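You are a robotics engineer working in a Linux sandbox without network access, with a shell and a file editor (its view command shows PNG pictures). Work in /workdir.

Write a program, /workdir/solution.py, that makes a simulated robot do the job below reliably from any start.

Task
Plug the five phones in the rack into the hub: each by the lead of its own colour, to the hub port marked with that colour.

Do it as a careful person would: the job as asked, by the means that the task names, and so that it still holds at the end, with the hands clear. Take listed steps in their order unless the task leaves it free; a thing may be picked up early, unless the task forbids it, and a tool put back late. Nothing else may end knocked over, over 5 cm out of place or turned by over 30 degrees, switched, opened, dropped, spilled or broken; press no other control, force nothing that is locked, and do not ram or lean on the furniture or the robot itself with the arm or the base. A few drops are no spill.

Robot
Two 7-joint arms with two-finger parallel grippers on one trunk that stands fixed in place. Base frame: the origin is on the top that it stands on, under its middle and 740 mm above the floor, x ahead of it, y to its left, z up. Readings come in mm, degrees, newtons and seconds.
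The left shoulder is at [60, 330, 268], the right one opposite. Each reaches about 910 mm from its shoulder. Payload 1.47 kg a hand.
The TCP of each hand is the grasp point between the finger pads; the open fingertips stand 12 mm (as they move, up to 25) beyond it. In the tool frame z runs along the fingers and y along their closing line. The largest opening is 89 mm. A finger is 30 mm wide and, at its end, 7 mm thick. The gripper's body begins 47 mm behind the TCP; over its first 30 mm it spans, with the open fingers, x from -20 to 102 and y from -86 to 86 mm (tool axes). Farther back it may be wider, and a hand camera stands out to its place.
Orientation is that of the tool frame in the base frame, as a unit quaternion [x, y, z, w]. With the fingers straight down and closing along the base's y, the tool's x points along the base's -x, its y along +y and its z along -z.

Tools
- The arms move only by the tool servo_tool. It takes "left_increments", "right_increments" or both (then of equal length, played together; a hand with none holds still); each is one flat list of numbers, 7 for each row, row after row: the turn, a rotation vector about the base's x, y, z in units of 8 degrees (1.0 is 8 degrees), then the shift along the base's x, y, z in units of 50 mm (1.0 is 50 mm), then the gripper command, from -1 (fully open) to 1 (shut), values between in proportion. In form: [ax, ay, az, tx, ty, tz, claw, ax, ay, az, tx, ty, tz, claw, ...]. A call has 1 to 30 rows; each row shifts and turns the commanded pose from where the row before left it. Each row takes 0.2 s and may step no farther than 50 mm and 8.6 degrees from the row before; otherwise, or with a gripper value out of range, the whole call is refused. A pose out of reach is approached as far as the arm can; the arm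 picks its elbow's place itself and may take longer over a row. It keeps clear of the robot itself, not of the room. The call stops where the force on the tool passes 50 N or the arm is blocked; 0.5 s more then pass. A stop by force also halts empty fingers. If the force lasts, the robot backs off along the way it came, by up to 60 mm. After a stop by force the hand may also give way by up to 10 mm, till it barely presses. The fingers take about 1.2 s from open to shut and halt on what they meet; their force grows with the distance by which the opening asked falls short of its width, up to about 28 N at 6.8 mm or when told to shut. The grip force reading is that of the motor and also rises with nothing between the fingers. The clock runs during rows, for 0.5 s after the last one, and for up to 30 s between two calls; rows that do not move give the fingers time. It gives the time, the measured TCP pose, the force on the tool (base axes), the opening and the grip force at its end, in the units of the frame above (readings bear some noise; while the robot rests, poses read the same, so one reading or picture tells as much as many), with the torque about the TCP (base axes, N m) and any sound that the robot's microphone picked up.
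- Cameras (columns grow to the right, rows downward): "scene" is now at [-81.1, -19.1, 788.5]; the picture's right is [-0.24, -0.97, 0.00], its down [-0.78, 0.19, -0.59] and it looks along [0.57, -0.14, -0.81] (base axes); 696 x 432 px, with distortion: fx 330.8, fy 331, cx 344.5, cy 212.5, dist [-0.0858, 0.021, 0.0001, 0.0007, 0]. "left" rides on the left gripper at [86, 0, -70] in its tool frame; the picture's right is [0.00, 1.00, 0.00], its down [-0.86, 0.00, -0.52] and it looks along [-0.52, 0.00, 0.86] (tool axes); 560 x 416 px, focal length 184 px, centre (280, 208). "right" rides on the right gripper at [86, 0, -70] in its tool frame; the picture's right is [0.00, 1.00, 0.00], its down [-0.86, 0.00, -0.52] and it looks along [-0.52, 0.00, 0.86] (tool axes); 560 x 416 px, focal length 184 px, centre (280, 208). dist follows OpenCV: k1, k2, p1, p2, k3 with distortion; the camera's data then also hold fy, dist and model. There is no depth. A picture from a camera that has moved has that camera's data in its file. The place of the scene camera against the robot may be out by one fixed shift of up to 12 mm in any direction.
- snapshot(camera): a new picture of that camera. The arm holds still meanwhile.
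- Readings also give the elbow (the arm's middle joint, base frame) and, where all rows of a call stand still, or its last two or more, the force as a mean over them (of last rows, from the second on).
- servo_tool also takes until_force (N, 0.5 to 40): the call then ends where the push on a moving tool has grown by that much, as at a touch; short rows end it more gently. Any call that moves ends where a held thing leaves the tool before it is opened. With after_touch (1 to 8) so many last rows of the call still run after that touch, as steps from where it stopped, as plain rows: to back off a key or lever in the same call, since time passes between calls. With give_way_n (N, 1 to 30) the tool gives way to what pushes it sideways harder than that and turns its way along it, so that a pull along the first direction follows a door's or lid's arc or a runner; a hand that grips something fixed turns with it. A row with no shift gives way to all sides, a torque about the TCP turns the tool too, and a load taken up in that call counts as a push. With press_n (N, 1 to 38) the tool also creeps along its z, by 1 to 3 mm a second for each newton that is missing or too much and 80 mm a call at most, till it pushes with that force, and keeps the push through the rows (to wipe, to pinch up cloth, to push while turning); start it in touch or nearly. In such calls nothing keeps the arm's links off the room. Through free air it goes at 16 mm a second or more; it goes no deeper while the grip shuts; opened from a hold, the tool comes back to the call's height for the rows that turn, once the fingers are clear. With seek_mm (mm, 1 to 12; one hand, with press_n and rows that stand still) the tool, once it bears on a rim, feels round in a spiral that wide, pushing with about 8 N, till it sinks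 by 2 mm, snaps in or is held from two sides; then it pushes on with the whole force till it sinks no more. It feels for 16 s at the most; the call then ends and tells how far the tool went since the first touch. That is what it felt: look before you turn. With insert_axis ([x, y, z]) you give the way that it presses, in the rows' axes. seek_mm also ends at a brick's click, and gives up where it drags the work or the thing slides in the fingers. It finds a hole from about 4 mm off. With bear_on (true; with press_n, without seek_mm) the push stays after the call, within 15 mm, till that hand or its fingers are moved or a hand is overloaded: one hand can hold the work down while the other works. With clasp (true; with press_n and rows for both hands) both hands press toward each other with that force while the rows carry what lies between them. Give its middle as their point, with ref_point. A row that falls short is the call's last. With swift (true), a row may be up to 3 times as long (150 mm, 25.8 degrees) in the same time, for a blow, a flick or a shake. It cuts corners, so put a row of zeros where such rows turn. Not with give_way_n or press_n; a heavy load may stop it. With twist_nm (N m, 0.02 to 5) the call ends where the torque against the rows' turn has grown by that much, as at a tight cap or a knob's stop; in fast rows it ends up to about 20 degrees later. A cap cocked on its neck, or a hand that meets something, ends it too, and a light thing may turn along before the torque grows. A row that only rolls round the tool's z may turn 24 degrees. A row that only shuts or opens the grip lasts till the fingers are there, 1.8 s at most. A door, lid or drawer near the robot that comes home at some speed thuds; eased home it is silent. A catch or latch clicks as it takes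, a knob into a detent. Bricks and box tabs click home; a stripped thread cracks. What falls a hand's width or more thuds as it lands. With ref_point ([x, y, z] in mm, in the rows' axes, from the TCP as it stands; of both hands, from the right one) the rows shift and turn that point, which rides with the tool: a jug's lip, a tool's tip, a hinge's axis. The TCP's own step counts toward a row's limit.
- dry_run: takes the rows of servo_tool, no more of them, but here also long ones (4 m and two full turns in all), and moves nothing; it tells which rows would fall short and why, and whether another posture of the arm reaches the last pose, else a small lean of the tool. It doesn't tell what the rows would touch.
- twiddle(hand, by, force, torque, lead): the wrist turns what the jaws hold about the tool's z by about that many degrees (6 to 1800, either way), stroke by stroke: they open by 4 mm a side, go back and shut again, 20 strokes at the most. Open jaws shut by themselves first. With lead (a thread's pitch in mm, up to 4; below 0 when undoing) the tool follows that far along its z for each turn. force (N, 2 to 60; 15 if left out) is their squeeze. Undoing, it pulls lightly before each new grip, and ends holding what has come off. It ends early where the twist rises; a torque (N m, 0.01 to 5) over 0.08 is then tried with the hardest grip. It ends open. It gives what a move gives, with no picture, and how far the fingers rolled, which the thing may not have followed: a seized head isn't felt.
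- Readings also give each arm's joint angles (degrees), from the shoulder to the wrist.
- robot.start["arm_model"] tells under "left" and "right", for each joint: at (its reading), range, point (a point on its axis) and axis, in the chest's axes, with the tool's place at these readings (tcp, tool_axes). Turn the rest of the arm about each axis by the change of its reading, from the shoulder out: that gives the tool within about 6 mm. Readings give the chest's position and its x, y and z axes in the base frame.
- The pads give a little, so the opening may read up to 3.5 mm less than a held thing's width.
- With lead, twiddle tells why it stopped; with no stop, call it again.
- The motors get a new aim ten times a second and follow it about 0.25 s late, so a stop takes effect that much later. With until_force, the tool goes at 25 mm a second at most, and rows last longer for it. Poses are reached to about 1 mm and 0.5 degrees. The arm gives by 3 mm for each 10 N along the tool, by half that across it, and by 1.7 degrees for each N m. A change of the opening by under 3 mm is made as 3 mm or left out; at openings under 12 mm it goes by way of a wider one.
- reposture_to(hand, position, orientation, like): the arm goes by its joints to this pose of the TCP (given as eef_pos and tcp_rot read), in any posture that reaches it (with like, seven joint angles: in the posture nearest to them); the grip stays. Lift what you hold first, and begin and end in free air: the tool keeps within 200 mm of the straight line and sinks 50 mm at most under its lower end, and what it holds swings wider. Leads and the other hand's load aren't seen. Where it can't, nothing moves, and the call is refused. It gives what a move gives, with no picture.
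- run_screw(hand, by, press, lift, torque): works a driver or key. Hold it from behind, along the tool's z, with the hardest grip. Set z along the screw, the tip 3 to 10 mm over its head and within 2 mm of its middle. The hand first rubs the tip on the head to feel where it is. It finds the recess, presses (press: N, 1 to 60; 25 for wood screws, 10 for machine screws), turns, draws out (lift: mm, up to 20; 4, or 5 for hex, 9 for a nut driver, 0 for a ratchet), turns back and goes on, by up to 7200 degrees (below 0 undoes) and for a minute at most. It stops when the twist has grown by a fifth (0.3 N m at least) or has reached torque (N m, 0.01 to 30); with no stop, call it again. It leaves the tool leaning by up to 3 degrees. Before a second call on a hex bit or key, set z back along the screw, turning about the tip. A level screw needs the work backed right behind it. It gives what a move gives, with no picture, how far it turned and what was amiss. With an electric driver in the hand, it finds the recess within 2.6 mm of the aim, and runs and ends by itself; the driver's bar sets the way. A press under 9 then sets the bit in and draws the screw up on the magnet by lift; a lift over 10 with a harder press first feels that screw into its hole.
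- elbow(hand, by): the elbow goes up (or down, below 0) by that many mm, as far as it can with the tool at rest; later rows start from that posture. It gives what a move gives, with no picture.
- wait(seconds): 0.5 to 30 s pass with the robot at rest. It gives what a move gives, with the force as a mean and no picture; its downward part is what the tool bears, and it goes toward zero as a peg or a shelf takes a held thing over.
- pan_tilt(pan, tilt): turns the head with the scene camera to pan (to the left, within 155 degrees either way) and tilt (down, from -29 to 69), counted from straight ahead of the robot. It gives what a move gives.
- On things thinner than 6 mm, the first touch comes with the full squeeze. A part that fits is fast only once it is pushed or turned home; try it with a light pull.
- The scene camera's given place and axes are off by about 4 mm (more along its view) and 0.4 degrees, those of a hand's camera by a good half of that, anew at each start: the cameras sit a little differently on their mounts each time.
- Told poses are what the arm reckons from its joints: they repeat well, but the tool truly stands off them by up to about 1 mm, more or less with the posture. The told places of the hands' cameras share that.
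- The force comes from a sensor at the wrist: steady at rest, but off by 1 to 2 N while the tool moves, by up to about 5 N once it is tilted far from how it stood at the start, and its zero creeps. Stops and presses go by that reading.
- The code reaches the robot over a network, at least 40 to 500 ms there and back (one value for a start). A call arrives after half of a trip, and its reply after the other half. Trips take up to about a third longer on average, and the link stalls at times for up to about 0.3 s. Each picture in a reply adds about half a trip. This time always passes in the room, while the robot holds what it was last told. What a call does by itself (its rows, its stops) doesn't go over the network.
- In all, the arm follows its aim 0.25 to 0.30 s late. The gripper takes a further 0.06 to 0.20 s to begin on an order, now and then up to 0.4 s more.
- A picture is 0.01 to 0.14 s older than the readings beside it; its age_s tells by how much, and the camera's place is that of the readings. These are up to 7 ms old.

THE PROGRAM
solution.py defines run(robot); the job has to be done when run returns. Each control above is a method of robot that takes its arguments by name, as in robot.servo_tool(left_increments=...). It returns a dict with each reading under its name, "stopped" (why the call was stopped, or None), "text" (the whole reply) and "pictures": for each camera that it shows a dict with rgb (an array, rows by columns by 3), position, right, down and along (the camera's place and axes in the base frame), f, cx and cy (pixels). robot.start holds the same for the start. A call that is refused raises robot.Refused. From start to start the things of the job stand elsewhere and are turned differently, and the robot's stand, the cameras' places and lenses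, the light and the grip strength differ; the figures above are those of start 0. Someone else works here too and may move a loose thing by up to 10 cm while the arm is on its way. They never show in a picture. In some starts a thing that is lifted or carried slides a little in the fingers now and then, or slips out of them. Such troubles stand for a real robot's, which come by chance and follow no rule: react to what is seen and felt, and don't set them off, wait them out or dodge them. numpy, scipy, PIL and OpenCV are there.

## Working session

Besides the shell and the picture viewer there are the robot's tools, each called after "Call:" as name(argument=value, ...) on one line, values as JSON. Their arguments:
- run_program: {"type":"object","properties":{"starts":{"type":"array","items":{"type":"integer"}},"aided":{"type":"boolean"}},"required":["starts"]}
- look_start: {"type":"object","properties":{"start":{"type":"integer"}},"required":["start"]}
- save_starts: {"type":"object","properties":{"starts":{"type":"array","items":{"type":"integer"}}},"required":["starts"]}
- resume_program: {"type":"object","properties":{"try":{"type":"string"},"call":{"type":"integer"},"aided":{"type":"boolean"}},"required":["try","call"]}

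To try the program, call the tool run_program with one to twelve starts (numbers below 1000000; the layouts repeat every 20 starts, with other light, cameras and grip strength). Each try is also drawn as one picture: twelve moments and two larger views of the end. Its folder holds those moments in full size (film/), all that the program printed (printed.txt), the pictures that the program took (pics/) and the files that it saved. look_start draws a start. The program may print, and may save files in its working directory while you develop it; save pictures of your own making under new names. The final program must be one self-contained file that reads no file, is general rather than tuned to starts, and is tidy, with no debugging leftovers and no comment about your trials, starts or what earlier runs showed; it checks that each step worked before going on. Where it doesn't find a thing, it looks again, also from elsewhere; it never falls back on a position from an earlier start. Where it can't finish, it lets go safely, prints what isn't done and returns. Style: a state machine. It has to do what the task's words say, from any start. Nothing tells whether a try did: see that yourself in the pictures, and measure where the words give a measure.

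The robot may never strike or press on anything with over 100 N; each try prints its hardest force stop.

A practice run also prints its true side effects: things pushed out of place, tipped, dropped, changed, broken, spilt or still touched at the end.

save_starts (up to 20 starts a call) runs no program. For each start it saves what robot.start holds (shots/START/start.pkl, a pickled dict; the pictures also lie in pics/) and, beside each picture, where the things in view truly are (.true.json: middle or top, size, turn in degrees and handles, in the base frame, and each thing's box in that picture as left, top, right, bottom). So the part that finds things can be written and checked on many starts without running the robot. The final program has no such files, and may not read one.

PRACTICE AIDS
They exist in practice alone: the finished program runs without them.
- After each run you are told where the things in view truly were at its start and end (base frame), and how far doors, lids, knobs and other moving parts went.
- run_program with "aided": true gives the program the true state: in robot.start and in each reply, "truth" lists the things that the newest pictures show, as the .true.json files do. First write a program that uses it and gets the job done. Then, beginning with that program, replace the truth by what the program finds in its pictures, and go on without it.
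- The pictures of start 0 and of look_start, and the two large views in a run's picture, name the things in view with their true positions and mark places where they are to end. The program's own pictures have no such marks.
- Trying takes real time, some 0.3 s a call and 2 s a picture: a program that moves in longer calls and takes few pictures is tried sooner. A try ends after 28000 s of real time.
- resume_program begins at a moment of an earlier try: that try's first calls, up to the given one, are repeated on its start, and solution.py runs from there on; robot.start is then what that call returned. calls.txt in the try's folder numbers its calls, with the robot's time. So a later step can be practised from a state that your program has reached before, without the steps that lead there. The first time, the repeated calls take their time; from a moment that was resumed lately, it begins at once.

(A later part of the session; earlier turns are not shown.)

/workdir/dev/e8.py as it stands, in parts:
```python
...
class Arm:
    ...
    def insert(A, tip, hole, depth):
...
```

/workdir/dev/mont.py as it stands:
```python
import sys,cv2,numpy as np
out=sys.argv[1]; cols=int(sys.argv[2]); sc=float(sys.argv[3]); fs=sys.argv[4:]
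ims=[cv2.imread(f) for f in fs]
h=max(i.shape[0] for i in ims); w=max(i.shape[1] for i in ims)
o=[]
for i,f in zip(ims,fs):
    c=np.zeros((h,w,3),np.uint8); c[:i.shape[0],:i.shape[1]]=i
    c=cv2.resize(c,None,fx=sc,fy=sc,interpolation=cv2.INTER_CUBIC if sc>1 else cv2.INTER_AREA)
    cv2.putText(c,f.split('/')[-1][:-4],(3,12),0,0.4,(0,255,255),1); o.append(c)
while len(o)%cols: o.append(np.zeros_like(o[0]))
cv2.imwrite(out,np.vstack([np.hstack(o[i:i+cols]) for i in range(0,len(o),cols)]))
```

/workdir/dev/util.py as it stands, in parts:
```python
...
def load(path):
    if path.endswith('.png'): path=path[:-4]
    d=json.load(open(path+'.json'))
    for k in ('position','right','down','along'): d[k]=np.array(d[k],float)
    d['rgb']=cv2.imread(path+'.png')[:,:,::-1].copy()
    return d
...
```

Call:
run_program(starts=[3], aided=true)

```text
start 3: the program ran to its end; ended at 623 s after 493 calls; force stops 0; side effects: none; picture: runs/010_start3/film.png
truly, at the start (base frame, mm): green lead middle [502.0, -433.0, 7.0]; green flat plug middle [359.0, -434.0, 9.0], turned 90.0 degrees; green small plug middle [643.0, -432.0, 9.0], turned -90.0 degrees; red lead middle [490.0, -395.0, 7.0]; red flat plug middle [633.0, -394.0, 9.0], turned -90.0 degrees; red small plug middle [349.0, -396.0, 9.0], turned 90.0 degrees; purple lead middle [501.0, -357.0, 7.0]; purple flat plug middle [357.0, -358.0, 9.0], turned 90.0 degrees; purple small plug middle [642.0, -356.0, 9.0], turned -90.0 degrees; blue lead middle [488.0, -319.0, 7.0]; blue flat plug middle [631.0, -318.0, 9.0], turned -90.0 degrees; blue small plug middle [346.0, -320.0, 9.0], turned 90.0 degrees; yellow lead middle [498.0, -281.0, 7.0]; yellow flat plug middle [354.0, -282.0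, 9.0], turned 90.0 degrees; yellow small plug middle [639.0, -280.0, 9.0], turned -90.0 degrees; flashing hub middle [386.0, 57.0, 86.0], turned 88.0 degrees
truly, at the end (base frame, mm): green lead middle [537.0, 121.0, 50.0]; green flat plug middle [432.0, 160.0, 88.0], turned 90.0 degrees; green small plug middle [509.0, 52.0, 49.0], turned 86.0 degrees; red lead middle [522.0, -41.0, 52.0]; red flat plug middle [426.0, 4.0, 88.0], turned 88.0 degrees; red small plug middle [502.0, -123.0, 49.0], turned 88.0 degrees; purple lead middle [531.0, 147.0, 41.0]; purple flat plug middle [432.0, 108.0, 88.0], turned 87.0 degrees; purple small plug middle [538.0, 238.0, 9.0], turned 92.0 degrees; blue lead middle [537.0, 89.0, 53.0]; blue flat plug middle [428.0, 56.0, 88.0], turned 86.0 degrees; blue small plug middle [519.0, 157.0, 18.0], turned -121.0 degrees; yellow lead middle [523.0, -8.0, 38.0]; yellow flat plug middle [424.0, -48.0, 88.0], turned 89.0 degrees; yellow small plug middle [518.0, -47.0, 16.0], turned 108.0 degrees; cased phone middle [418.0, -120.0, 49.0], turned 88.0 degrees
6 -1.4]
  probe (1.4, 1.4) 4 None [-0.9  0.3  1.5] [ 5.2 -0.5 -1.3] | [-1.1  0.1  2.3] [11.7  1.3 -2.5]
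  probe (-1.4, 1.4) 4 None [-0.8 -1.7  2.3] [ 5.6 -0.2 -1.4] | [-1.  -1.9  2.4] [10.5  0.9 -1.5]
    [(' flat', [424.0, -48.0, 88.0], -1.0, 90), ('small', [518.0, -47.0, 16.0], 16.0, 112)]
red
519 over r [ 622.7 -393.6  151. ] yaw 180 q [ -35   26   34  100  -17   59 -175] F [-0.1  0.8  0.3] 27.6 
528 touch r [ 622.9 -393.9   30.1] yaw 180 q [ -32   38   28  104  -25   44 -170] F [-0.1  0.5  0.7] 27.6 row's line, as far along as the tool got
530 shut r [ 622.7 -394.2   30.4] yaw 180 q [ -32   38   29  104  -25   44 -170] F [-0.3  0.5  0.4] 16.0 
    [(' flat', [449.0, -397.0, 279.0], -180.0, 90), ('small', [362.0, -395.0, 30.0], 0.0, 2)]
534 lifted r [ 438.1 -396.2  300.2] yaw 180 q [-118   38  126  122  -30   84 -162] F [0.  0.5 0. ] 16.0 
    [(' flat', [539.0, -99.0, 279.0], -46.0, 90), ('small', [579.0, -154.0, 26.0], -227.0, 2)]
    [(' flat', [454.0, 3.0, 104.0], -2.0, 90), ('small', [588.0, -155.0, 5.0], 87.0, 90)]
  probe (0, 0) 4 None [-0.8 -0.5  0. ] [ 7.1  0.9 -1.3] | [-1.  -0.6  0.2] [11.2  0.5 -1.1]
  probe (0, -1.4) 4 None [-1.8  0.7 -0.3] [ 4.9  1.5 -0.7] | [-1.9  0.6 -0.1] [10.6  0.5 -0.2]
  probe (1.4, 0) 9 snap [-2.9  1.4 -0.4] [ 4.4  0.8 -1. ] | [-3.4  1.4 -0.4] [6.  0.  0.3] | [-3.5  1.1 -0.1] [ 8.4  0.7 -0.7] | [-4.5  1.3 -0.2] [ 9.9  0.2 -1.1] | [-5.1  1.1 -0.2] [11.9  0.5 -1.8] | [-6.   1.1 -0.3] [12.3 -0.1  0. ] | [-8.1  0.9  0. ] [12.5  0.8 -0.3] | [-9.8  1.3 -0.2] [12.3  0.  -0.1]
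    [(' flat', [426.0, 4.0, 88.0], -2.0, 91), ('small', [589.0, -157.0, 4.0], -261.0, 90)]
589 over r [ 587.7 -147.2  149.7] yaw 99 q [-134  -24  149  102   15   58  -90] F [ 0.1  0.5 -0.1] 28.0 
595 touch r [ 587.7 -147.6   25.4] yaw 99 q [-134  -37  150  106   26   43  -97] F [-0.2  0.7  0.8] 28.0 row's line, as far along as the tool got
598 shut r [ 587.7 -147.7   25.5] yaw 99 q [-134  -37  150  106   26   43  -97] F [0.3 0.5 0.8] 12.8 
    [(' flat', [426.0, 4.0, 88.0], -2.0, 91), ('small', [568.0, -166.0, 51.0], -1.0, 90)]
603 front r [ 577.  -166.5   72.2] yaw -2 q [-117  -38  128  108   38   53   -6] F [-0.4  1.   0. ] 12.8 
  probe (0, 0) 6 snap [-1.4  0.1  0.3] [ 3.1  0.2 -0.3] | [-1.5  0.1  0.4] [ 4.  -0.2  1. ] | [-2.3  0.3  1.2] [ 7.9  1.2 -1.2] | [-3.6  0.9  0.8] [ 9.5  0.7 -0.8] | [-6.1  1.   0.7] [ 7.3 -0.3  2.2] | [-7.5  0.7  1.4] [ 8.8  0.1 -1.5]
    [(' flat', [426.0, 4.0, 88.0], -2.0, 91), ('small', [502.0, -123.0, 49.0], -2.0, 90)]
```

```bash
cd /workdir
cut -c1-150 runs/010_start3/printed.txt | grep -v probe | head -62; grep probe runs/010_start3/printed.txt | awk '{print $2,$3,$4,$5}' | tr '\n' ';'
```

```text
blue
16 over r [ 620.8 -317.   149.3] yaw 180 q [  -9   22   12  102   -5   56 -175] F [ 0.1 -0.1  0. ] 28.0 
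21 touch r [ 620.3 -318.6   30. ] yaw 180 q [ -11   34   13  106  -11   41 -172] F [-0.9  0.3  0.8] 28.0 row's line, as far along as the tool got
24 shut r [ 620.5 -318.1   30.3] yaw 180 q [ -11   33   13  107  -11   41 -171] F [-0.2 -0.1  0.3] 16.0 
    [(' flat', [446.0, -320.0, 279.0], -180.0, 90), ('small', [364.0, -319.0, 34.0], 0.0, 2)]
28 lifted r [ 435.4 -320.3  300.3] yaw 180 q [-116   34  131  124  -25   81 -156] F [ 0.1  0.3 -0.4] 16.0 
    [(' flat', [544.0, 105.0, 278.0], 49.0, 90), ('small', [581.0, 144.0, 26.0], -130.0, 4)]
    [(' flat', [455.0, 54.0, 105.0], -1.0, 90), ('small', [562.0, 117.0, 7.0], -217.0, 90)]
    [(' flat', [428.0, 56.0, 88.0], -2.0, 91), ('small', [566.0, 127.0, 6.0], -48.0, 90)]
75 over l [573.  119.8 149.3] yaw -48 q [ 10  21  13 104  -6  56 -22] F [-0.3  0.   0.3] 28.0 
84 touch l [572.8 120.2  25.5] yaw -48 q [ 12  33  11 108  -9  40 -20] F [-0.7  0.1  0.4] 28.0 row's line, as far along as the tool got
86 shut l [573.1 120.3  26.7] yaw -48 q [ 12  33  11 108  -9  40 -20] F [-0.2 -0.3  0. ] 7.6 
    [(' flat', [428.0, 56.0, 88.0], -2.0, 91), ('small', [579.0, 179.0, 50.0], -18.0, 90)]
90 front l [590.3 178.   70.8] yaw -2 q [ 13  27   3 108  -2  45  15] F [-0.6 -0.2  0.4] 7.6 
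    [(' flat', [428.0, 56.0, 88.0], -3.0, 90), ('small', [519.0, 141.0, 49.0], 72.0, 92)]
purple
165 over r [ 367.3 -357.3  149.9] yaw -0 q [-40 -31  35 155  21  54 -22] F [-0.1  0.7 -0.2] 28.0 
171 touch r [ 367.5 -357.9   30.1] yaw 0 q [-47  -6  44 162  10  23 -12] F [-0.1  0.6  0.9] 28.0 row's line, as far along as the tool got
174 shut r [ 367.9 -358.    30.4] yaw 0 q [-47  -6  44 162  10  23 -12] F [0.2 0.8 1.3] 16.0 
    [(' flat', [541.0, -357.0, 279.0], 0.0, 90), ('small', [626.0, -356.0, 32.0], -181.0, 2)]
178 lifted r [ 551.2 -356.2  299.9] yaw -0 q [-43   3  41 102  -2  75  -1] F [-0.2  0.2 -0.6] 16.0 
    [(' flat', [546.0, 104.0, 278.0], 35.0, 90), ('small', [602.0, 140.0, 28.0], -146.0, 2)]
    [(' flat', [540.0, 128.0, 256.0], 38.0, 89), ('small', [604.0, 147.0, 15.0], -145.0, 11)]
    [(' flat', [430.0, 108.0, 88.0], -2.0, 90), ('small', [611.0, 151.0, 10.0], -143.0, 46)]
216 over l [603.3 144.3 150.3] yaw -143 q [  23   24   -5   99    2   57 -126] F [0.4 0.  0. ] 27.6 
222 touch l [603.  145.   28.6] yaw -143 q [  23   35   -5  103    5   43 -127] F [-0.4 -0.6  1.3] 27.6 row's line, as far along as the tool got
224 shut l [602.5 145.2  28.8] yaw -143 q [  23   35   -5  103    5   43 -127] F [ 0.  -0.2  0.4] 2.4 
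    [(' flat', [432.0, 110.0, 87.0], 5.0, 95), ('small', [549.0, 300.0, 11.0], 42.0, 54)]
231 front l [587.  252.4  70.2] yaw -3 q [ 38  29 -33 111  22  48 -10] F [-12.1 -14.1   4.1] 2.8 
    [(' flat', [433.0, 108.0, 88.0], 0.0, 92), ('small', [538.0, 231.0, 8.0], 6.0, 74)]
green
270 over r [ 369.5 -433.7  149.9] yaw 0 q [ -5 -22 -13 152  -7  50 -13] F [-0.5  0.  -0.3] 28.0 
275 touch r [ 370.  -434.8   30. ] yaw -0 q [ -3  -1 -16 158   0  23 -19] F [-0.1  0.5  0.7] 28.0 row's line, as far along as the tool got
278 shut r [ 369.7 -434.7   30.4] yaw -0 q [ -3  -2 -16 158   0  23 -19] F [-0.2  0.4  0.1] 16.0 
    [(' flat', [541.0, -432.0, 279.0], 0.0, 91), ('small', [627.0, -432.0, 31.0], -181.0, 2)]
282 lifted r [ 552.6 -431.9  299.6] yaw 0 q [ -1   5 -12  99   1  76 -12] F [-0.1  0.3  0. ] 16.0 
    [(' flat', [533.0, 50.0, 279.0], -52.0, 90), ('small', [576.0, 7.0, 28.0], -231.0, 4)]
    [(' flat', [458.0, 158.0, 103.0], -2.0, 90), ('small', [583.0, -2.0, 7.0], 85.0, 90)]
    [(' flat', [432.0, 160.0, 88.0], -2.0, 92), ('small', [579.0, -2.0, 4.0], 86.0, 90)]
314 over r [580.7   8.5 149.4] yaw 86 q [ 13  36  28  83 -18  65 -43] F [-0.3  0.2 -0.2] 28.0 
322 touch r [580.3   8.   25.1] yaw 86 q [ 14  46  24  88 -22  50 -40] F [-0.5  0.1  0.8] 28.0 row's line, as far along as the tool got
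325 shut r [580.3   8.2  25.3] yaw 86 q [ 14  46  24  88 -22  50 -40] F [-0.6  0.6  0.4] 12.4 
    [(' flat', [432.0, 160.0, 88.0], -3.0, 92), ('small', [575.0, 10.0, 51.0], -2.0, 90)]
330 front r [584.8   9.2  72. ] yaw -2 q [26 40  8 87 -6 53 39] F [-0.6  0.6 -0.3] 12.4 
    [(' flat', [432.0, 160.0, 88.0], -1.0, 91), ('small', [510.0, 53.0, 49.0], -2.0, 91)]
yellow
354 over r [ 364.2 -282.2  149.3] yaw 0 q [ 13 -26  -4 156  -2  50  11] F [-0.3  0.6 -0.6] 27.6 
363 touch r [ 365.2 -281.7   30.1] yaw 0 q [ 14  -4  -5 162  -1  22  10] F [-0.5  0.6  0.4] 27.6 row's line, as far along as the tool got
365 shut r [ 365.3 -281.7   30.6] yaw 0 q [ 14  -4  -5 162  -1  22  10] F [0.1 0.4 1. ] 16.0 
    [(' flat', [538.0, -281.0, 279.0], 0.0, 90), ('small', [623.0, -280.0, 32.0], -181.0, 2)]
369 lifted r [ 549.1 -281.1  300.7] yaw 0 q [ 12   2  -6 102   0  75   5] F [-0.1  0.3 -0.5] 16.0 
    [(' flat', [551.0, -132.0, 278.0], -37.0, 90), ('small', [610.0, -200.0, 32.0], -221.0, 7)]
    [(' flat', [451.0, -49.0, 104.0], -2.0, 90), ('small', [611.0, -187.0, 4.0], -260.0, 90)]
    [(' flat', [424.0, -48.0, 88.0], -2.0, 91), ('small', [614.0, -190.0, 4.0], -251.0, 90)]
410 over r [ 611.8 -181.2  150.7] yaw 109 q [  7  24  10  99  -5  58 -91] F [0. 0. 0.] 28.0 
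418 touch r [ 611.2 -179.8   25.1] yaw 109 q [  8  35   8 104  -8  41 -89] F [-0.3  0.3  0.5] 28.0 row's line, as far along as the tool got
421 shut r [ 611.3 -179.7   25.3] yaw 109 q [  8  35   8 104  -8  41 -89] F [0.  0.5 0.2] 12.4 
    [(' flat', [424.0, -48.0, 88.0], -2.0, 91), ('small', [571.0, -77.0, 51.0], -1.0, 90)]
427 front r [581.  -77.7  72.3] yaw -2 q [ 33  31  -8 101   6  48  24] F [-0.2  0.1  0.1] 12.8 
    [(' flat', [424.0, -48.0, 88.0], -1.0, 90), ('small', [518.0, -47.0, 16.0], 16.0, 112)]
red
519 over r [ 622.7 -393.6  151. ] yaw 180 q [ -35   26   34  100  -17   59 -175] F [-0.1  0.8  0.3] 27.6 
(0, 0) 3 None;(0, -1.4) 9 snap;(0, 0) 3 None;(0, -1.4) 2 None;(1.4, 0) 2 None;(-1.4, 0) 3 None;(0, 1.4) 3 None;(1.4, -1.4) 3 None;(-1.4, -1.4) 3 None;(1.4, 1.4) 2 None;(-1.4, 1.4) 3 None;(0, 0) 9 snap;(0, 0) 20 None;(0, 0) 9 snap;(0, 0) 6 snap;(0, 0) 3 None;(0, -1.4) 9 snap;(0, 0) 4 None;(0, -1.4) 4 None;(1.4, 0) 4 None;(-1.4, 0) 4 None;(0, 1.4) 4 None;(1.4, -1.4) 4 None;(-1.4, -1.4) 4 None;(1.4, 1.4) 4 None;(-1.4, 1.4) 4 None;(0, 0) 4 None;(0, -1.4) 4 None;(1.4, 0) 9 snap;(0, 0) 6 snap;
```

```bash
cd /workdir && grep probe runs/010_start3/printed.txt | sed -n '1,16p' | sed 's/  */ /g' | cut -c1-130; ls runs/010_start3/pics/*.png | xargs -n1 basename | sed 's/.png//' | tr '\n' ' '
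```

```text
 probe (0, 0) 3 None [-1.4 -0.2 0.1] [5.7 2. 0.2]
 probe (0, -1.4) 9 snap [-1.6 0.1 -0.4] [ 5.6 1.9 -0.7] | [-2.1 0.2 -0.3] [7.8 1.3 0.3] | [-3.4 0.2 -0.4] [ 9. 1.1 -0.2] | [-3.8 0
 probe (0, 0) 3 None [0.7 0.6 1.3] [ 7.8 0.3 -0.9]
 probe (0, -1.4) 2 None [ 0.5 0.4 -0.6] [ 9.6 -0.1 -1.7]
 probe (1.4, 0) 2 None [0.7 1.1 0.9] [ 9.5 -2.1 -1.4]
 probe (-1.4, 0) 3 None [0.6 0.2 1.4] [ 8.2 1.9 -1.1]
 probe (0, 1.4) 3 None [0.4 0.2 2.1] [ 7.8 -1.5 -1.5]
 probe (1.4, -1.4) 3 None [ 0.4 1.7 -0.5] [ 7.7 -0.7 -1.7]
 probe (-1.4, -1.4) 3 None [ 0.4 -0. -0.3] [ 8.2 -0. -1.4]
 probe (1.4, 1.4) 2 None [0.5 0.5 1.7] [ 9.6 -1.6 -2.2]
 probe (-1.4, 1.4) 3 None [ 0.3 -0. 2.5] [ 8.9 0. -2.3]
 probe (0, 0) 9 snap [-2.1 -0. 0. ] [ 5.3 0.9 -0.5] | [-2.8 0.2 0.1] [ 6.7 1.4 -1.1] | [-3.2 0.3 0.1] [ 8.3 1.6 -1.6] | [-4.3 0.1 
 probe (0, 0) 20 None [-3.9 -0.7 -1.1] [ 0. 0. -0.6] | [-8.3 -0.2 -1.1] [-0.2 -0. -0.5] | [-11.5 -0.3 -1.2] [ 0.2 -0.1 -0.4] | [-1
 probe (0, 0) 9 snap [-2.2 -0.2 -0.2] [ 3.7 0.6 -0.7] | [-3. -0. -0.1] [ 6. 2.3 -2.5] | [-3.4 0.2 -0.2] [ 6.3 0.7 -0.5] | [-4.1 -0
 probe (0, 0) 6 snap [-0.5 -0.1 0.2] [ 3.2 -0.5 0.5] | [-1.6 -0.4 0.6] [ 6. 0.7 -1.5] | [-2. -0.5 0.8] [ 8.4 1. -1.7] | [-2.4 -0.3
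 probe (0, 0) 3 None [-0.2 -0.8 -0.5] [ 7.1 -1.1 -0.5]
000_left 000_right 000_scene 007_right 009_right 014_right 017_right 020_right 021_scene 023_right 026_right 055_right 060_left 063_left 071_left 074_left 076_left 150_left 152_scene 154_right 156_right 162_right 164_right 167_right 168_scene 170_right 172_right 190_right 195_left 197_left 201_left 204_left 206_left 237_left 239_scene 241_right 243_right 247_right 250_right 252_right 253_scene 255_right 257_right 272_right 275_right 277_right 285_right 287_right 289_right 304_right 306_scene 308_right 310_right 317_right 319_right 322_right 323_scene 325_right 327_right 353_right 356_right 358_right 366_right 368_right 370_right 451_right 453_scene 455_right 457_right 464_right 466_right 469_right 470_scene 472_right 474_right 509_right 512_right 514_right 519_right 522_right 524_right 538_right 540_scene 
```

```bash
cd /workdir && P=runs/010_start3/pics; python3 dev/mont.py tmp/a.png 4 0.75 $P/020_right.png $P/023_right.png $P/055_right.png $P/150_left.png $P/170_right.png $P/190_right.png $P/275_right.png $P/304_right.png $P/356_right.png $P/368_right.png $P/370_right.png $P/538_right.png
```

```text
(no output)
```

View /workdir/tmp/a.png

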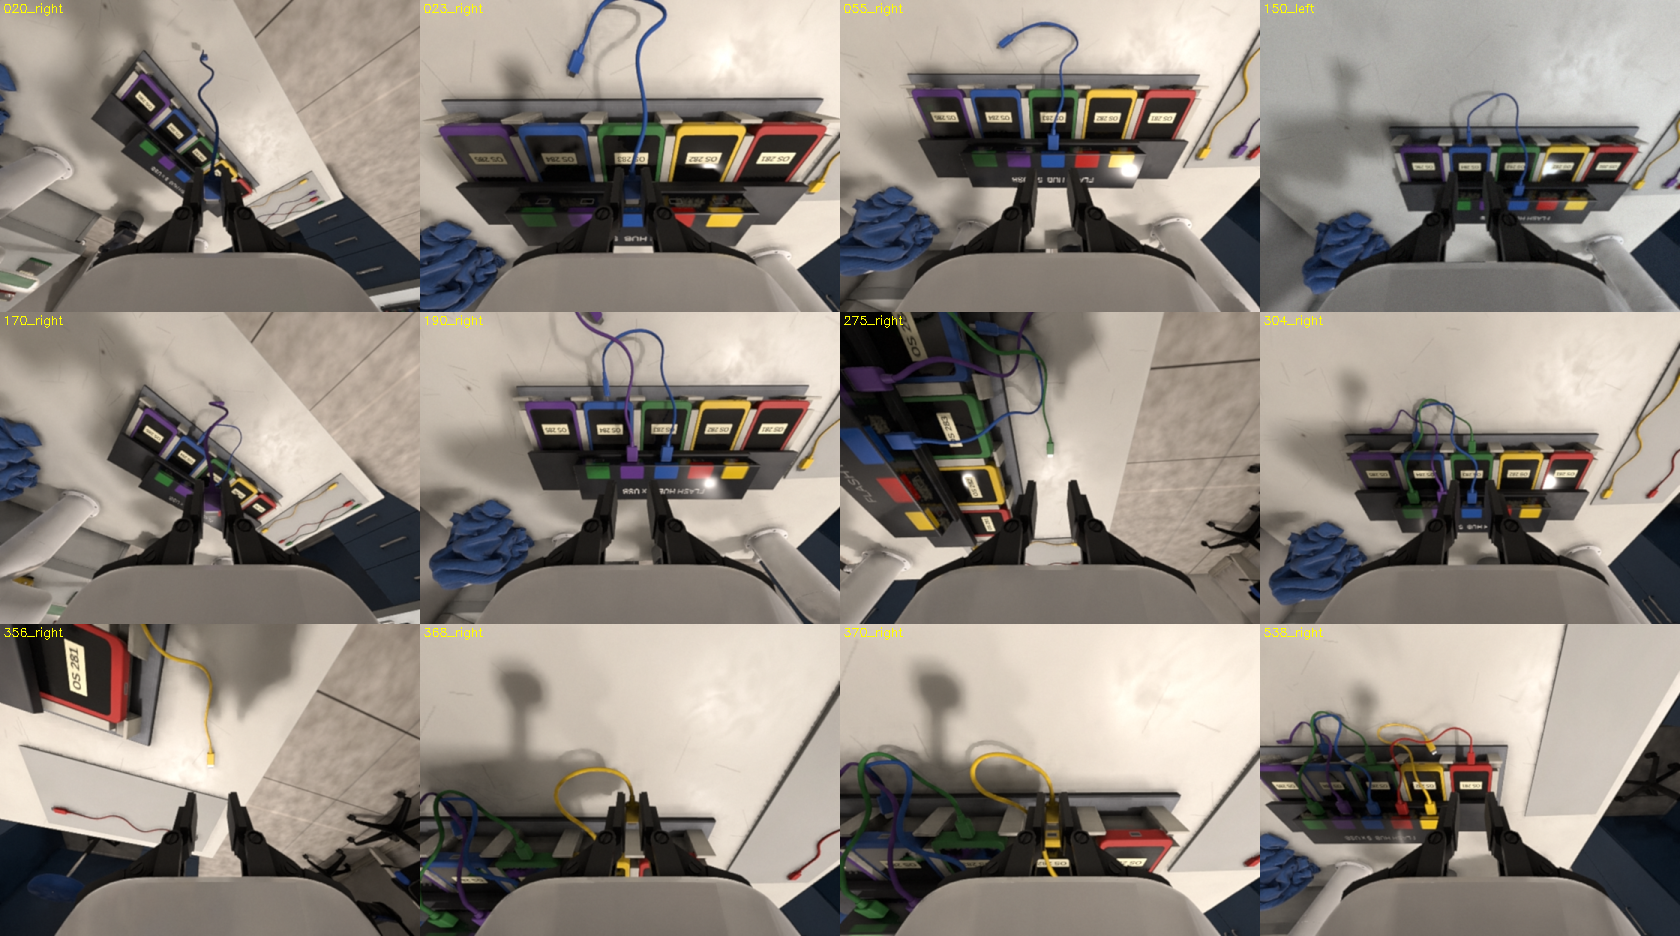

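```bash
cd /workdir
grep -A10 '^427' runs/010_start3/printed.txt | sed 's/  */ /g' | cut -c1-120; python3 - <<'EOF'
import sys; sys.path.insert(0,'/workdir/dev')
from util import *
o=[];o2=[]
for n in ['368_right','370_right','289_right','524_right','026_right','063_left']:
    c=load('runs/010_start3/pics/'+n); im=c['rgb'].astype(np.float32)
    g=im.mean(2); sat=(im.max(2)-im.min(2))/(g+1); m=(g>np.percentile(g,60))&(sat<.3)&(im.max(2)<250)
    w=np.median(im[m],0); im=im/w*200
    ch=np.hypot(im[...,0]-im[...,1]/2-im[...,2]/2,.866*(im[...,1]-im[...,2]))
    sl=(slice(205,305),slice(250,312))
    o.append(cv2.resize(np.clip(255*(im[sl]/255)**.7,0,255).astype(np.uint8)[...,::-1],None,fx=4.5,fy=4.5,interpolation=cv2.INTER_NEAREST))
    o2.append(cv2.resize(cv2.cvtColor(np.clip(ch[sl]*2.5,0,255).astype(np.uint8),cv2.COLOR_GRAY2BGR),None,fx=4.5,fy=4.5,interpolation=cv2.INTER_NEAREST))
cv2.imwrite('tmp/a.png',np.vstack([np.hstack(o),np.hstack(o2)]))
EOF
```

```text
427 front r [581. -77.7 72.3] yaw -2 q [ 33 31 -8 101 6 48 24] F [-0.2 0.1 0.1] 12.8 
 probe (0, 0) 4 None [-1.2 -0.7 0.8] [ 6.3 1.2 -1. ] | [-1.6 -0.8 0.9] [10.2 1.2 -1.1]
 probe (0, -1.4) 4 None [-1.1 0.6 -0.3] [ 4.9 -0.3 0.9] | [-2.1 0.4 0.3] [10. 1. -1.6]
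 probe (1.4, 0) 4 None [-1.3 0.8 -0.1] [ 4.8 -0.2 -1.1] | [-2.1 0.5 0.5] [ 9.5 0.7 -1.4]
 probe (-1.4, 0) 4 None [-1.1 -0.8 0.1] [ 4.6 0.7 -1.1] | [-1.3 -1.2 1. ] [ 9.7 0.9 -1.6]
 probe (0, 1.4) 4 None [-1. -0.8 0.4] [ 5.2 -0. -1. ] | [-1.7 -1. 0.7] [10.8 1.5 -3.3]
 probe (1.4, -1.4) 4 None [-0.9 1. -1.8] [ 4.6 -0.1 -1.5] | [-1.2 0.4 -1. ] [10.9 0.6 -1.8]
 probe (-1.4, -1.4) 4 None [-1. -2.4 -0.4] [ 7.2 0.7 -1.4] | [-1. -2.2 0. ] [11.7 0.6 -1.4]
 probe (1.4, 1.4) 4 None [-0.9 0.3 1.5] [ 5.2 -0.5 -1.3] | [-1.1 0.1 2.3] [11.7 1.3 -2.5]
 probe (-1.4, 1.4) 4 None [-0.8 -1.7 2.3] [ 5.6 -0.2 -1.4] | [-1. -1.9 2.4] [10.5 0.9 -1.5]
 [(' flat', [424.0, -48.0, 88.0], -1.0, 90), ('small', [518.0, -47.0, 16.0], 16.0, 112)]
```

View /workdir/tmp/a.png

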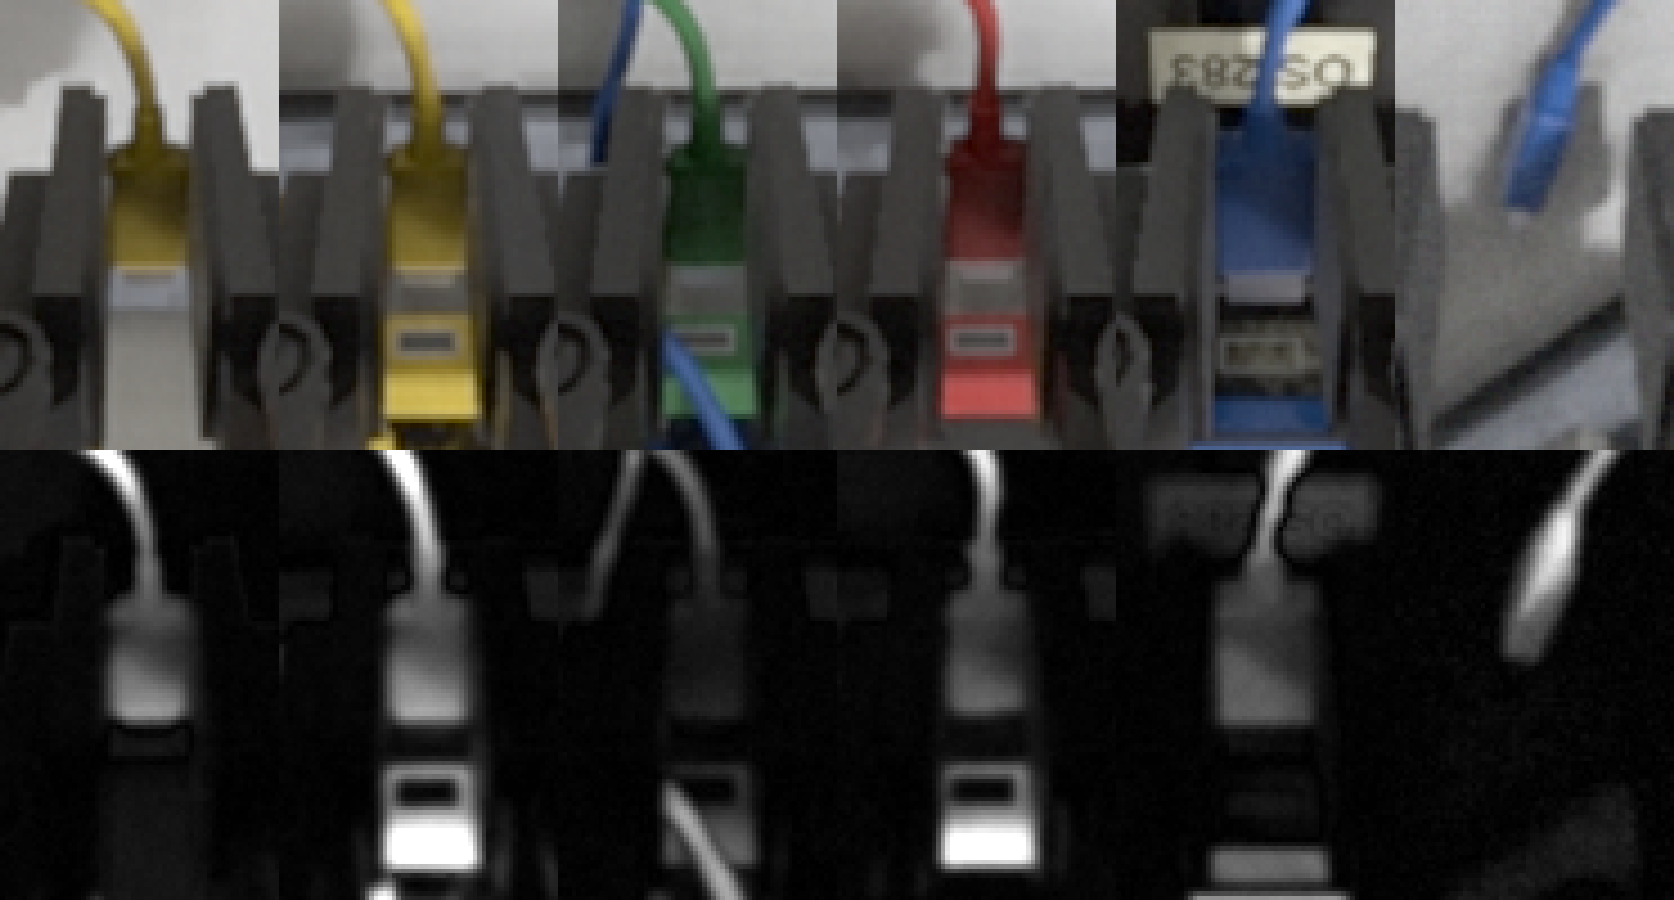

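```bash
cd /workdir
mkdir -p dev/src && cat > dev/src/10_geometry.py <<'EOF'
"""Plugs the five phones in the rack into the hub, each by the lead of its colour.

Each lead is done in two jobs: its flat plug goes into the hub, then its small
plug goes into the phone. A state machine takes every job through finding,
gripping, carrying, aiming, pushing home and checking. Units: mm, degrees, N.

Rack axes: a points out of the sockets, b to the left along the rack, z up; the
origin is on the table under the hub's middle. Plug axes: x runs from the tip to
the cable, z is up; the origin is the middle of the plastic body.
"""
from dataclasses import dataclass, field

import cv2
import numpy as np
from scipy.optimize import least_squares
from scipy.spatial.transform import Rotation

UP = np.array([0.0, 0.0, 1.0])
FLAT = np.array([1.0, 1.0, 0.0])
HUES = {"red": 0.0, "yellow": 48.0, "green": 127.0, "blue": 220.0, "purple": 273.0}

PORT_SLOTS = (-104.0, -52.0, 0.0, 52.0, 104.0)
PHONE_SLOTS = (-176.0, -88.0, 0.0, 88.0, 176.0)
HUB_FRONT, HUB_TOP, PORT_HEIGHT = 35.0, 104.0, 88.0
PHONE_FRONT, PHONE_TOP, SOCKET_HEIGHT = 116.0, 56.0, 49.0
MARK_MIDDLE, MARK_HALF = 21.0, (12.0, 18.0)
RACK_BACK, RACK_FRONT, RACK_HALF_WIDTH = -45.0, 135.0, 246.0


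@dataclass(frozen=True)
class Kind:
    """One of a lead's two plugs: the size of its body and the length of its tip."""
    name: str
    length: float
    width: float
    height: float
    tip: float


FLAT_PLUG = Kind("flat", 23.0, 16.0, 8.4, 10.0)
SMALL_PLUG = Kind("small", 21.0, 12.0, 7.6, 7.0)


def wrap(angle):
    return (angle + 180.0) % 360.0 - 180.0


def turned(yaw, pitch=0.0, roll=0.0):
    """Rotation matrix; a positive pitch raises the x axis."""
    return Rotation.from_euler("ZYX", [yaw, -pitch, roll], degrees=True).as_matrix()


def angles_of(rotation):
    yaw, pitch, roll = Rotation.from_matrix(rotation).as_euler("ZYX", degrees=True)
    return np.array([yaw, -pitch, roll])


def heading(yaw):
    return np.array([np.cos(np.radians(yaw)), np.sin(np.radians(yaw)), 0.0])


def bearing(vector):
    return float(np.degrees(np.arctan2(vector[1], vector[0])))


def rectangle(middle, half_u, half_v):
    middle, half_u, half_v = (np.asarray(v, float) for v in (middle, half_u, half_v))
    return np.array([middle - half_u - half_v, middle + half_u - half_v,
                     middle + half_u + half_v, middle - half_u + half_v])


@dataclass
class Pose:
    pos: np.ndarray
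    rot: np.ndarray

    def to_world(self, local):
        return np.asarray(local, float) @ self.rot.T + self.pos

    def to_local(self, world):
        return (np.asarray(world, float) - self.pos) @ self.rot

    def carrying(self, inner):
        return Pose(self.to_world(inner.pos), self.rot @ inner.rot)

    def relative(self, other):
        return Pose(self.to_local(other.pos), self.rot.T @ other.rot)

    @property
    def yaw(self):
        return bearing(self.rot[:, 0])


EOF
cat > dev/src/20_picture.py <<'EOF'
# ------------------------------------------------------------------ pictures

class Picture:
    """A white-balanced picture with its camera, corrected by the camera's mount."""

    def __init__(self, data, mount=None):
        self.data = data
        self.mount = np.zeros(6) if mount is None else mount
        axes = np.column_stack([data["right"], data["down"], data["along"]])
        self.told = Pose(np.array(data["position"], float), Rotation.from_matrix(axes).as_matrix())
        rgb = np.asarray(data["rgb"], np.float32)
        light = rgb.mean(2)
        plain = (np.ptp(rgb, axis=2) < 0.3 * light) & (rgb.max(2) < 250)
        bright = plain & (light >= np.percentile(light[plain], 55))
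        self.rgb = rgb * (200.0 / np.median(rgb[bright], axis=0))
        red, green, blue = self.rgb.transpose(2, 0, 1)
        self.chroma = np.dstack([red - (green + blue) / 2, (green - blue) * np.sqrt(0.75)])
        self.shape = light.shape
        self._tints = {}

    def camera(self, mount=None):
        mount = self.mount if mount is None else mount
        return self.told.carrying(Pose(mount[:3], Rotation.from_rotvec(mount[3:], degrees=True).as_matrix()))

    def project(self, points, camera=None):
        """Pixel places (column, row) of points in the base frame."""
        local = (camera or self.camera()).to_local(points)
        depth = np.maximum(local[..., 2], 1e-3)
        x, y = np.clip(local[..., 0] / depth, -9, 9), np.clip(local[..., 1] / depth, -9, 9)
        if "dist" in self.data:
            k1, k2, p1, p2, k3 = self.data["dist"]
            r2 = x * x + y * y
            gain = 1 + r2 * (k1 + r2 * (k2 + r2 * k3))
            x, y = (x * gain + 2 * p1 * x * y + p2 * (r2 + 2 * x * x),
                    y * gain + 2 * p2 * x * y + p1 * (r2 + 2 * y * y))
        focal = self.data["f"]
        return np.stack([self.data["cx"] - 0.5 + focal * x,
                         self.data["cy"] - 0.5 + self.data.get("fy", focal) * y], -1)

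    def holds(self, pixels, margin=2):
        return ((pixels >= margin) & (pixels < np.array(self.shape[::-1]) - margin)).all(-1)

    def tint(self, colour):
        """How much of the colour each pixel holds; greys and other colours give nothing."""
        if colour not in self._tints:
            hue = heading(HUES[colour])
            along = self.chroma @ hue[:2].astype(np.float32)
            across = np.abs(self.chroma @ np.array([-hue[1], hue[0]], np.float32))
            self._tints[colour] = np.maximum(along - 3.0 * np.maximum(across - 0.25 * along - 3.0, 0), 0)
        return self._tints[colour]

    def share(self, colour):
        """The colour's cover of each pixel, from 0 to 1, evened out over light and shade."""
        tint = cv2.GaussianBlur(self.tint(colour), (0, 0), 0.6)
        level = cv2.GaussianBlur(cv2.dilate(tint, np.ones((5, 5))), (0, 0), 1.0)
        floor = 45.0 if colour == "yellow" else 24.0
        return np.clip(2.0 * tint / np.maximum(level, floor) - 0.6, 0, 1)

    def sample(self, image, points):
        """The image's values where these points (rows by columns by 3) appear."""
        pixels = self.project(points).astype(np.float32)
        return cv2.remap(image, pixels[..., 0], pixels[..., 1], cv2.INTER_LINEAR)

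    def outline(self, points, grow=0):
        """A mask of the points' convex outline."""
        mask = np.zeros(self.shape, np.uint8)
        hull = cv2.convexHull(np.round(self.project(points)).astype(np.int32))
        cv2.fillConvexPoly(mask, hull, 1)
        if grow:
            mask = cv2.dilate(mask, cv2.getStructuringElement(cv2.MORPH_ELLIPSE, (2 * grow + 1,) * 2))
        return mask.astype(bool)


def ground_grid(low, high, step, height):
    """Level points between two corners; rows run along x, columns along y."""
    x, y = np.meshgrid(np.arange(low[0], high[0], step), np.arange(low[1], high[1], step), indexing="ij")
    return np.dstack([x, y, np.full_like(x, height)])


def cover(quad, pixels, blur=1.15):
    """How much of each pixel a convex four-cornered face covers in a soft picture."""
    sides = np.roll(quad, -1, axis=0) - quad
    sense = np.sign(sides[0, 0] * sides[1, 1] - sides[0, 1] * sides[1, 0])
    inward = sense * sides[:, ::-1] * (-1, 1) / (np.linalg.norm(sides, axis=1, keepdims=True) + 1e-9)
    inside = np.tanh((pixels @ inward.T - (quad * inward).sum(1)) / blur) / 2
    return np.maximum(inside[:, 0] + inside[:, 2], 0) * np.maximum(inside[:, 1] + inside[:, 3], 0)


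def pixels_of(mask):
    rows, columns = np.nonzero(mask)
    return np.column_stack([columns, rows]).astype(float)


def shade(layers, values):
    """The mix of the layers that is nearest to the values; their strengths stay alike."""
    total = layers.sum(1)
    level = max(total @ values / (total @ total + 1e-6), 1.0)
    pull = 1.5 * np.eye(layers.shape[1])
    strengths = np.linalg.solve(layers.T @ layers + pull, layers.T @ values + pull.diagonal() * level)
    return layers @ np.maximum(strengths, 0.35 * level), level


EOF
cat > dev/src/40_plug.py <<'EOF'
# --------------------------------------------------------------------- plugs

RELIEF_LENGTH, RELIEF_RADIUS, CABLE_RADIUS = 8.0, 2.6, 1.8


def plug_corners(kind):
    signs = np.array([[x, y, z] for x in (-1, 1) for y in (-1, 1) for z in (-1, 1)])
    return signs * (kind.length, kind.width, kind.height) / 2


class PlugView:
    """The pixels around a plug in one picture, and how far a pose is from explaining them."""

    def __init__(self, picture, colour, kind, pose, hidden=None, margin=4):
        self.picture, self.kind, self.camera = picture, kind, picture.camera()
        near = picture.outline(pose.to_world(plug_corners(kind)), margin)
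        near &= ~picture.outline(pose.to_world(plug_corners(kind) * (0.6, 0.9, 0.8) + (kind.length * 0.8 + 6, 0, 0))) \
            | picture.outline(pose.to_world(plug_corners(kind)), 1)
        if hidden is not None:
            near &= ~hidden
        self.pixels, self.values = pixels_of(near), picture.tint(colour)[near].astype(float)
        self.level = max(np.percentile(self.values, 80), 15.0) if len(self.values) else 15.0

    def layers(self, pose):
        """One layer for each half of each face of the body, and one for the strain relief."""
        half = np.array([self.kind.length, self.kind.width, self.kind.height]) / 2
        eye, spans = pose.to_local(self.camera.pos), np.diag(half)

        def shown(points):
            return self.picture.project(pose.to_world(points), self.camera)

        front, back = shown([-spans[0], spans[0]])
        rearward = np.clip((self.pixels - front) @ (back - front) / ((back - front) @ (back - front) + 1.0), 0, 1)
        layers = []
        for axis in range(3):
            face = rectangle(np.sign(eye[axis]) * spans[axis], spans[axis - 1], spans[axis - 2])
            layer = cover(shown(face), self.pixels) * (abs(eye[axis]) > half[axis])
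            layers += [layer] if axis == 0 else [layer * rearward, layer * (1 - rearward)]
        across = np.cross(eye, (1.0, 0.0, 0.0))
        across *= 0.9 * RELIEF_RADIUS / (np.linalg.norm(across) + 1e-9)
        relief = rectangle((half[0] + RELIEF_LENGTH - 1, 0, 0), (RELIEF_LENGTH, 0, 0), across)
        layers.append(cover(shown(relief), self.pixels) * np.clip(1 - sum(layers), 0, 1))
        return np.column_stack(layers)

    def misfit(self, pose):
        if len(self.values) < 20:
            return np.zeros(0)
        return (shade(self.layers(pose), self.values)[0] - self.values) / self.level


@dataclass
class Sighting:
    """A plug's pose as fitted to pictures; misfit is the mean error as a share of its colour."""
    kind: Kind
    pose: Pose
    misfit: float


def fit_plug(pictures, colour, kind, guess, spread, hidden=None, margins=(6, 3)):
    """Fits the plug's box to the pictures. spread: trust in the guess's x, y, z, yaw, pitch, roll."""
    start, spread = angles_of(guess.rot), np.asarray(spread, float)
    level_axes = turned(start[0])
    change = np.zeros(6)

    def pose_at(change):
        return Pose(guess.pos + level_axes @ change[:3], turned(*(start + change[3:])))

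    def errors(change):
        pose = pose_at(change)
        return np.concatenate([view.misfit(pose) for view in views] + [0.25 * change / spread])

    for margin in margins:
        views = [PlugView(picture, colour, kind, pose_at(change), None if hidden is None else hidden[i], margin)
                 for i, picture in enumerate(pictures)]
        change = least_squares(errors, change, loss="soft_l1", f_scale=0.2, x_scale=[1, 1, 1, 5, 5, 8],
                               diff_step=None, max_nfev=15, ftol=1e-3, xtol=1e-3).x
    pose = pose_at(change)
    misfits = [np.sqrt(np.mean(view.misfit(pose) ** 2)) if view.level > 15.0 and len(view.values) >= 20 else 1.0
               for view in views]
    return Sighting(kind, pose, float(np.mean(misfits)))


EOF
cat > dev/build.sh <<'EOF'
#!/bin/bash
cd /workdir; cat dev/src/*.py > dev/sol.py
if [ "$1" = dev ]; then cat dev/sol.py dev/hooks.py $2 > solution.py; elif [ "$1" = final ]; then cp dev/sol.py solution.py; fi
EOF
chmod +x dev/build.sh; dev/build.sh; cat > dev/t1.py <<'EOF'
import sys,time; sys.path.insert(0,'/workdir/dev')
from util import load
from sol import *
np.set_printoptions(precision=1,suppress=True)
def P(run,n): return Picture(load(f'/workdir/runs/{run}/pics/{n}'))
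def vis(pics,col,s):
    o=[]
    for p in pics:
        v=PlugView(p,col,s.kind,s.pose,None,3); a=np.zeros(p.shape); b=a.copy(); ij=v.pixels.astype(int)
        a[ij[:,1],ij[:,0]]=v.values/v.level; b[ij[:,1],ij[:,0]]=v.misfit(s.pose)
        c=p.project(s.pose.pos).astype(int); sl=(slice(c[1]-25,c[1]+25),slice(c[0]-20,c[0]+20))
        o.append(np.vstack([a[sl]*200,128+b[sl]*300]))
    return cv2.resize(np.clip(np.hstack(o),0,255).astype(np.uint8),None,fx=3,fy=3,interpolation=0)
rows=[]
for col,k,c,hd,run,ns in [('purple',FLAT_PLUG,(357,-358,9.2),0,'004_start3',['029_right','031_right','034_right']),('red',SMALL_PLUG,(349,-396,9),0,'004_start3',['029_right','031_right','034_right']),('blue',SMALL_PLUG,(346,-320,9),0,'004_start3',['029_right','031_right','034_right']),('red',FLAT_PLUG,(633,-394,9.2),180,'004_start3',['038_right','040_right','042_right']),('purple',SMALL_PLUG,(642,-356,9),180,'004_start3',['038_right','040_right','042_right'])]:
    pics=[P(run,n) for n in ns]; t=Pose(np.array(c,float)+heading(hd)*k.tip/2,turned(hd))
    t0=time.time(); s=fit_plug(pics,col,k,Pose(t.pos+[2,-2,1],turned(hd+10)),[10,10,10,30,30,30])
    print(col,k.name,s.pose.pos-t.pos,angles_of(s.pose.rot),round(s.misfit,3),round(time.time()-t0,2))
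    rows.append(vis(pics,col,s))
cv2.imwrite('/workdir/tmp/a.png',np.hstack(rows))
EOF
python3 dev/t1.py
```

```text
purple flat [-1.4 -1.1 -5.6] [ 0.5  2.1 -0.9] 0.082 0.2
red small [-1.  -0.7 -4. ] [ 2.7  6.3 -0.3] 0.086 0.23
blue small [-1.7 -0.5 -6.2] [0.2 1.7 3.8] 0.076 0.14
red flat [ 0.6 -1.4 -3.9] [-178.4   -0.7   -0.9] 0.107 0.17
purple small [-0.3 -1.8 -4.3] [-179.6    0.6   -1.9] 0.083 0.15
```

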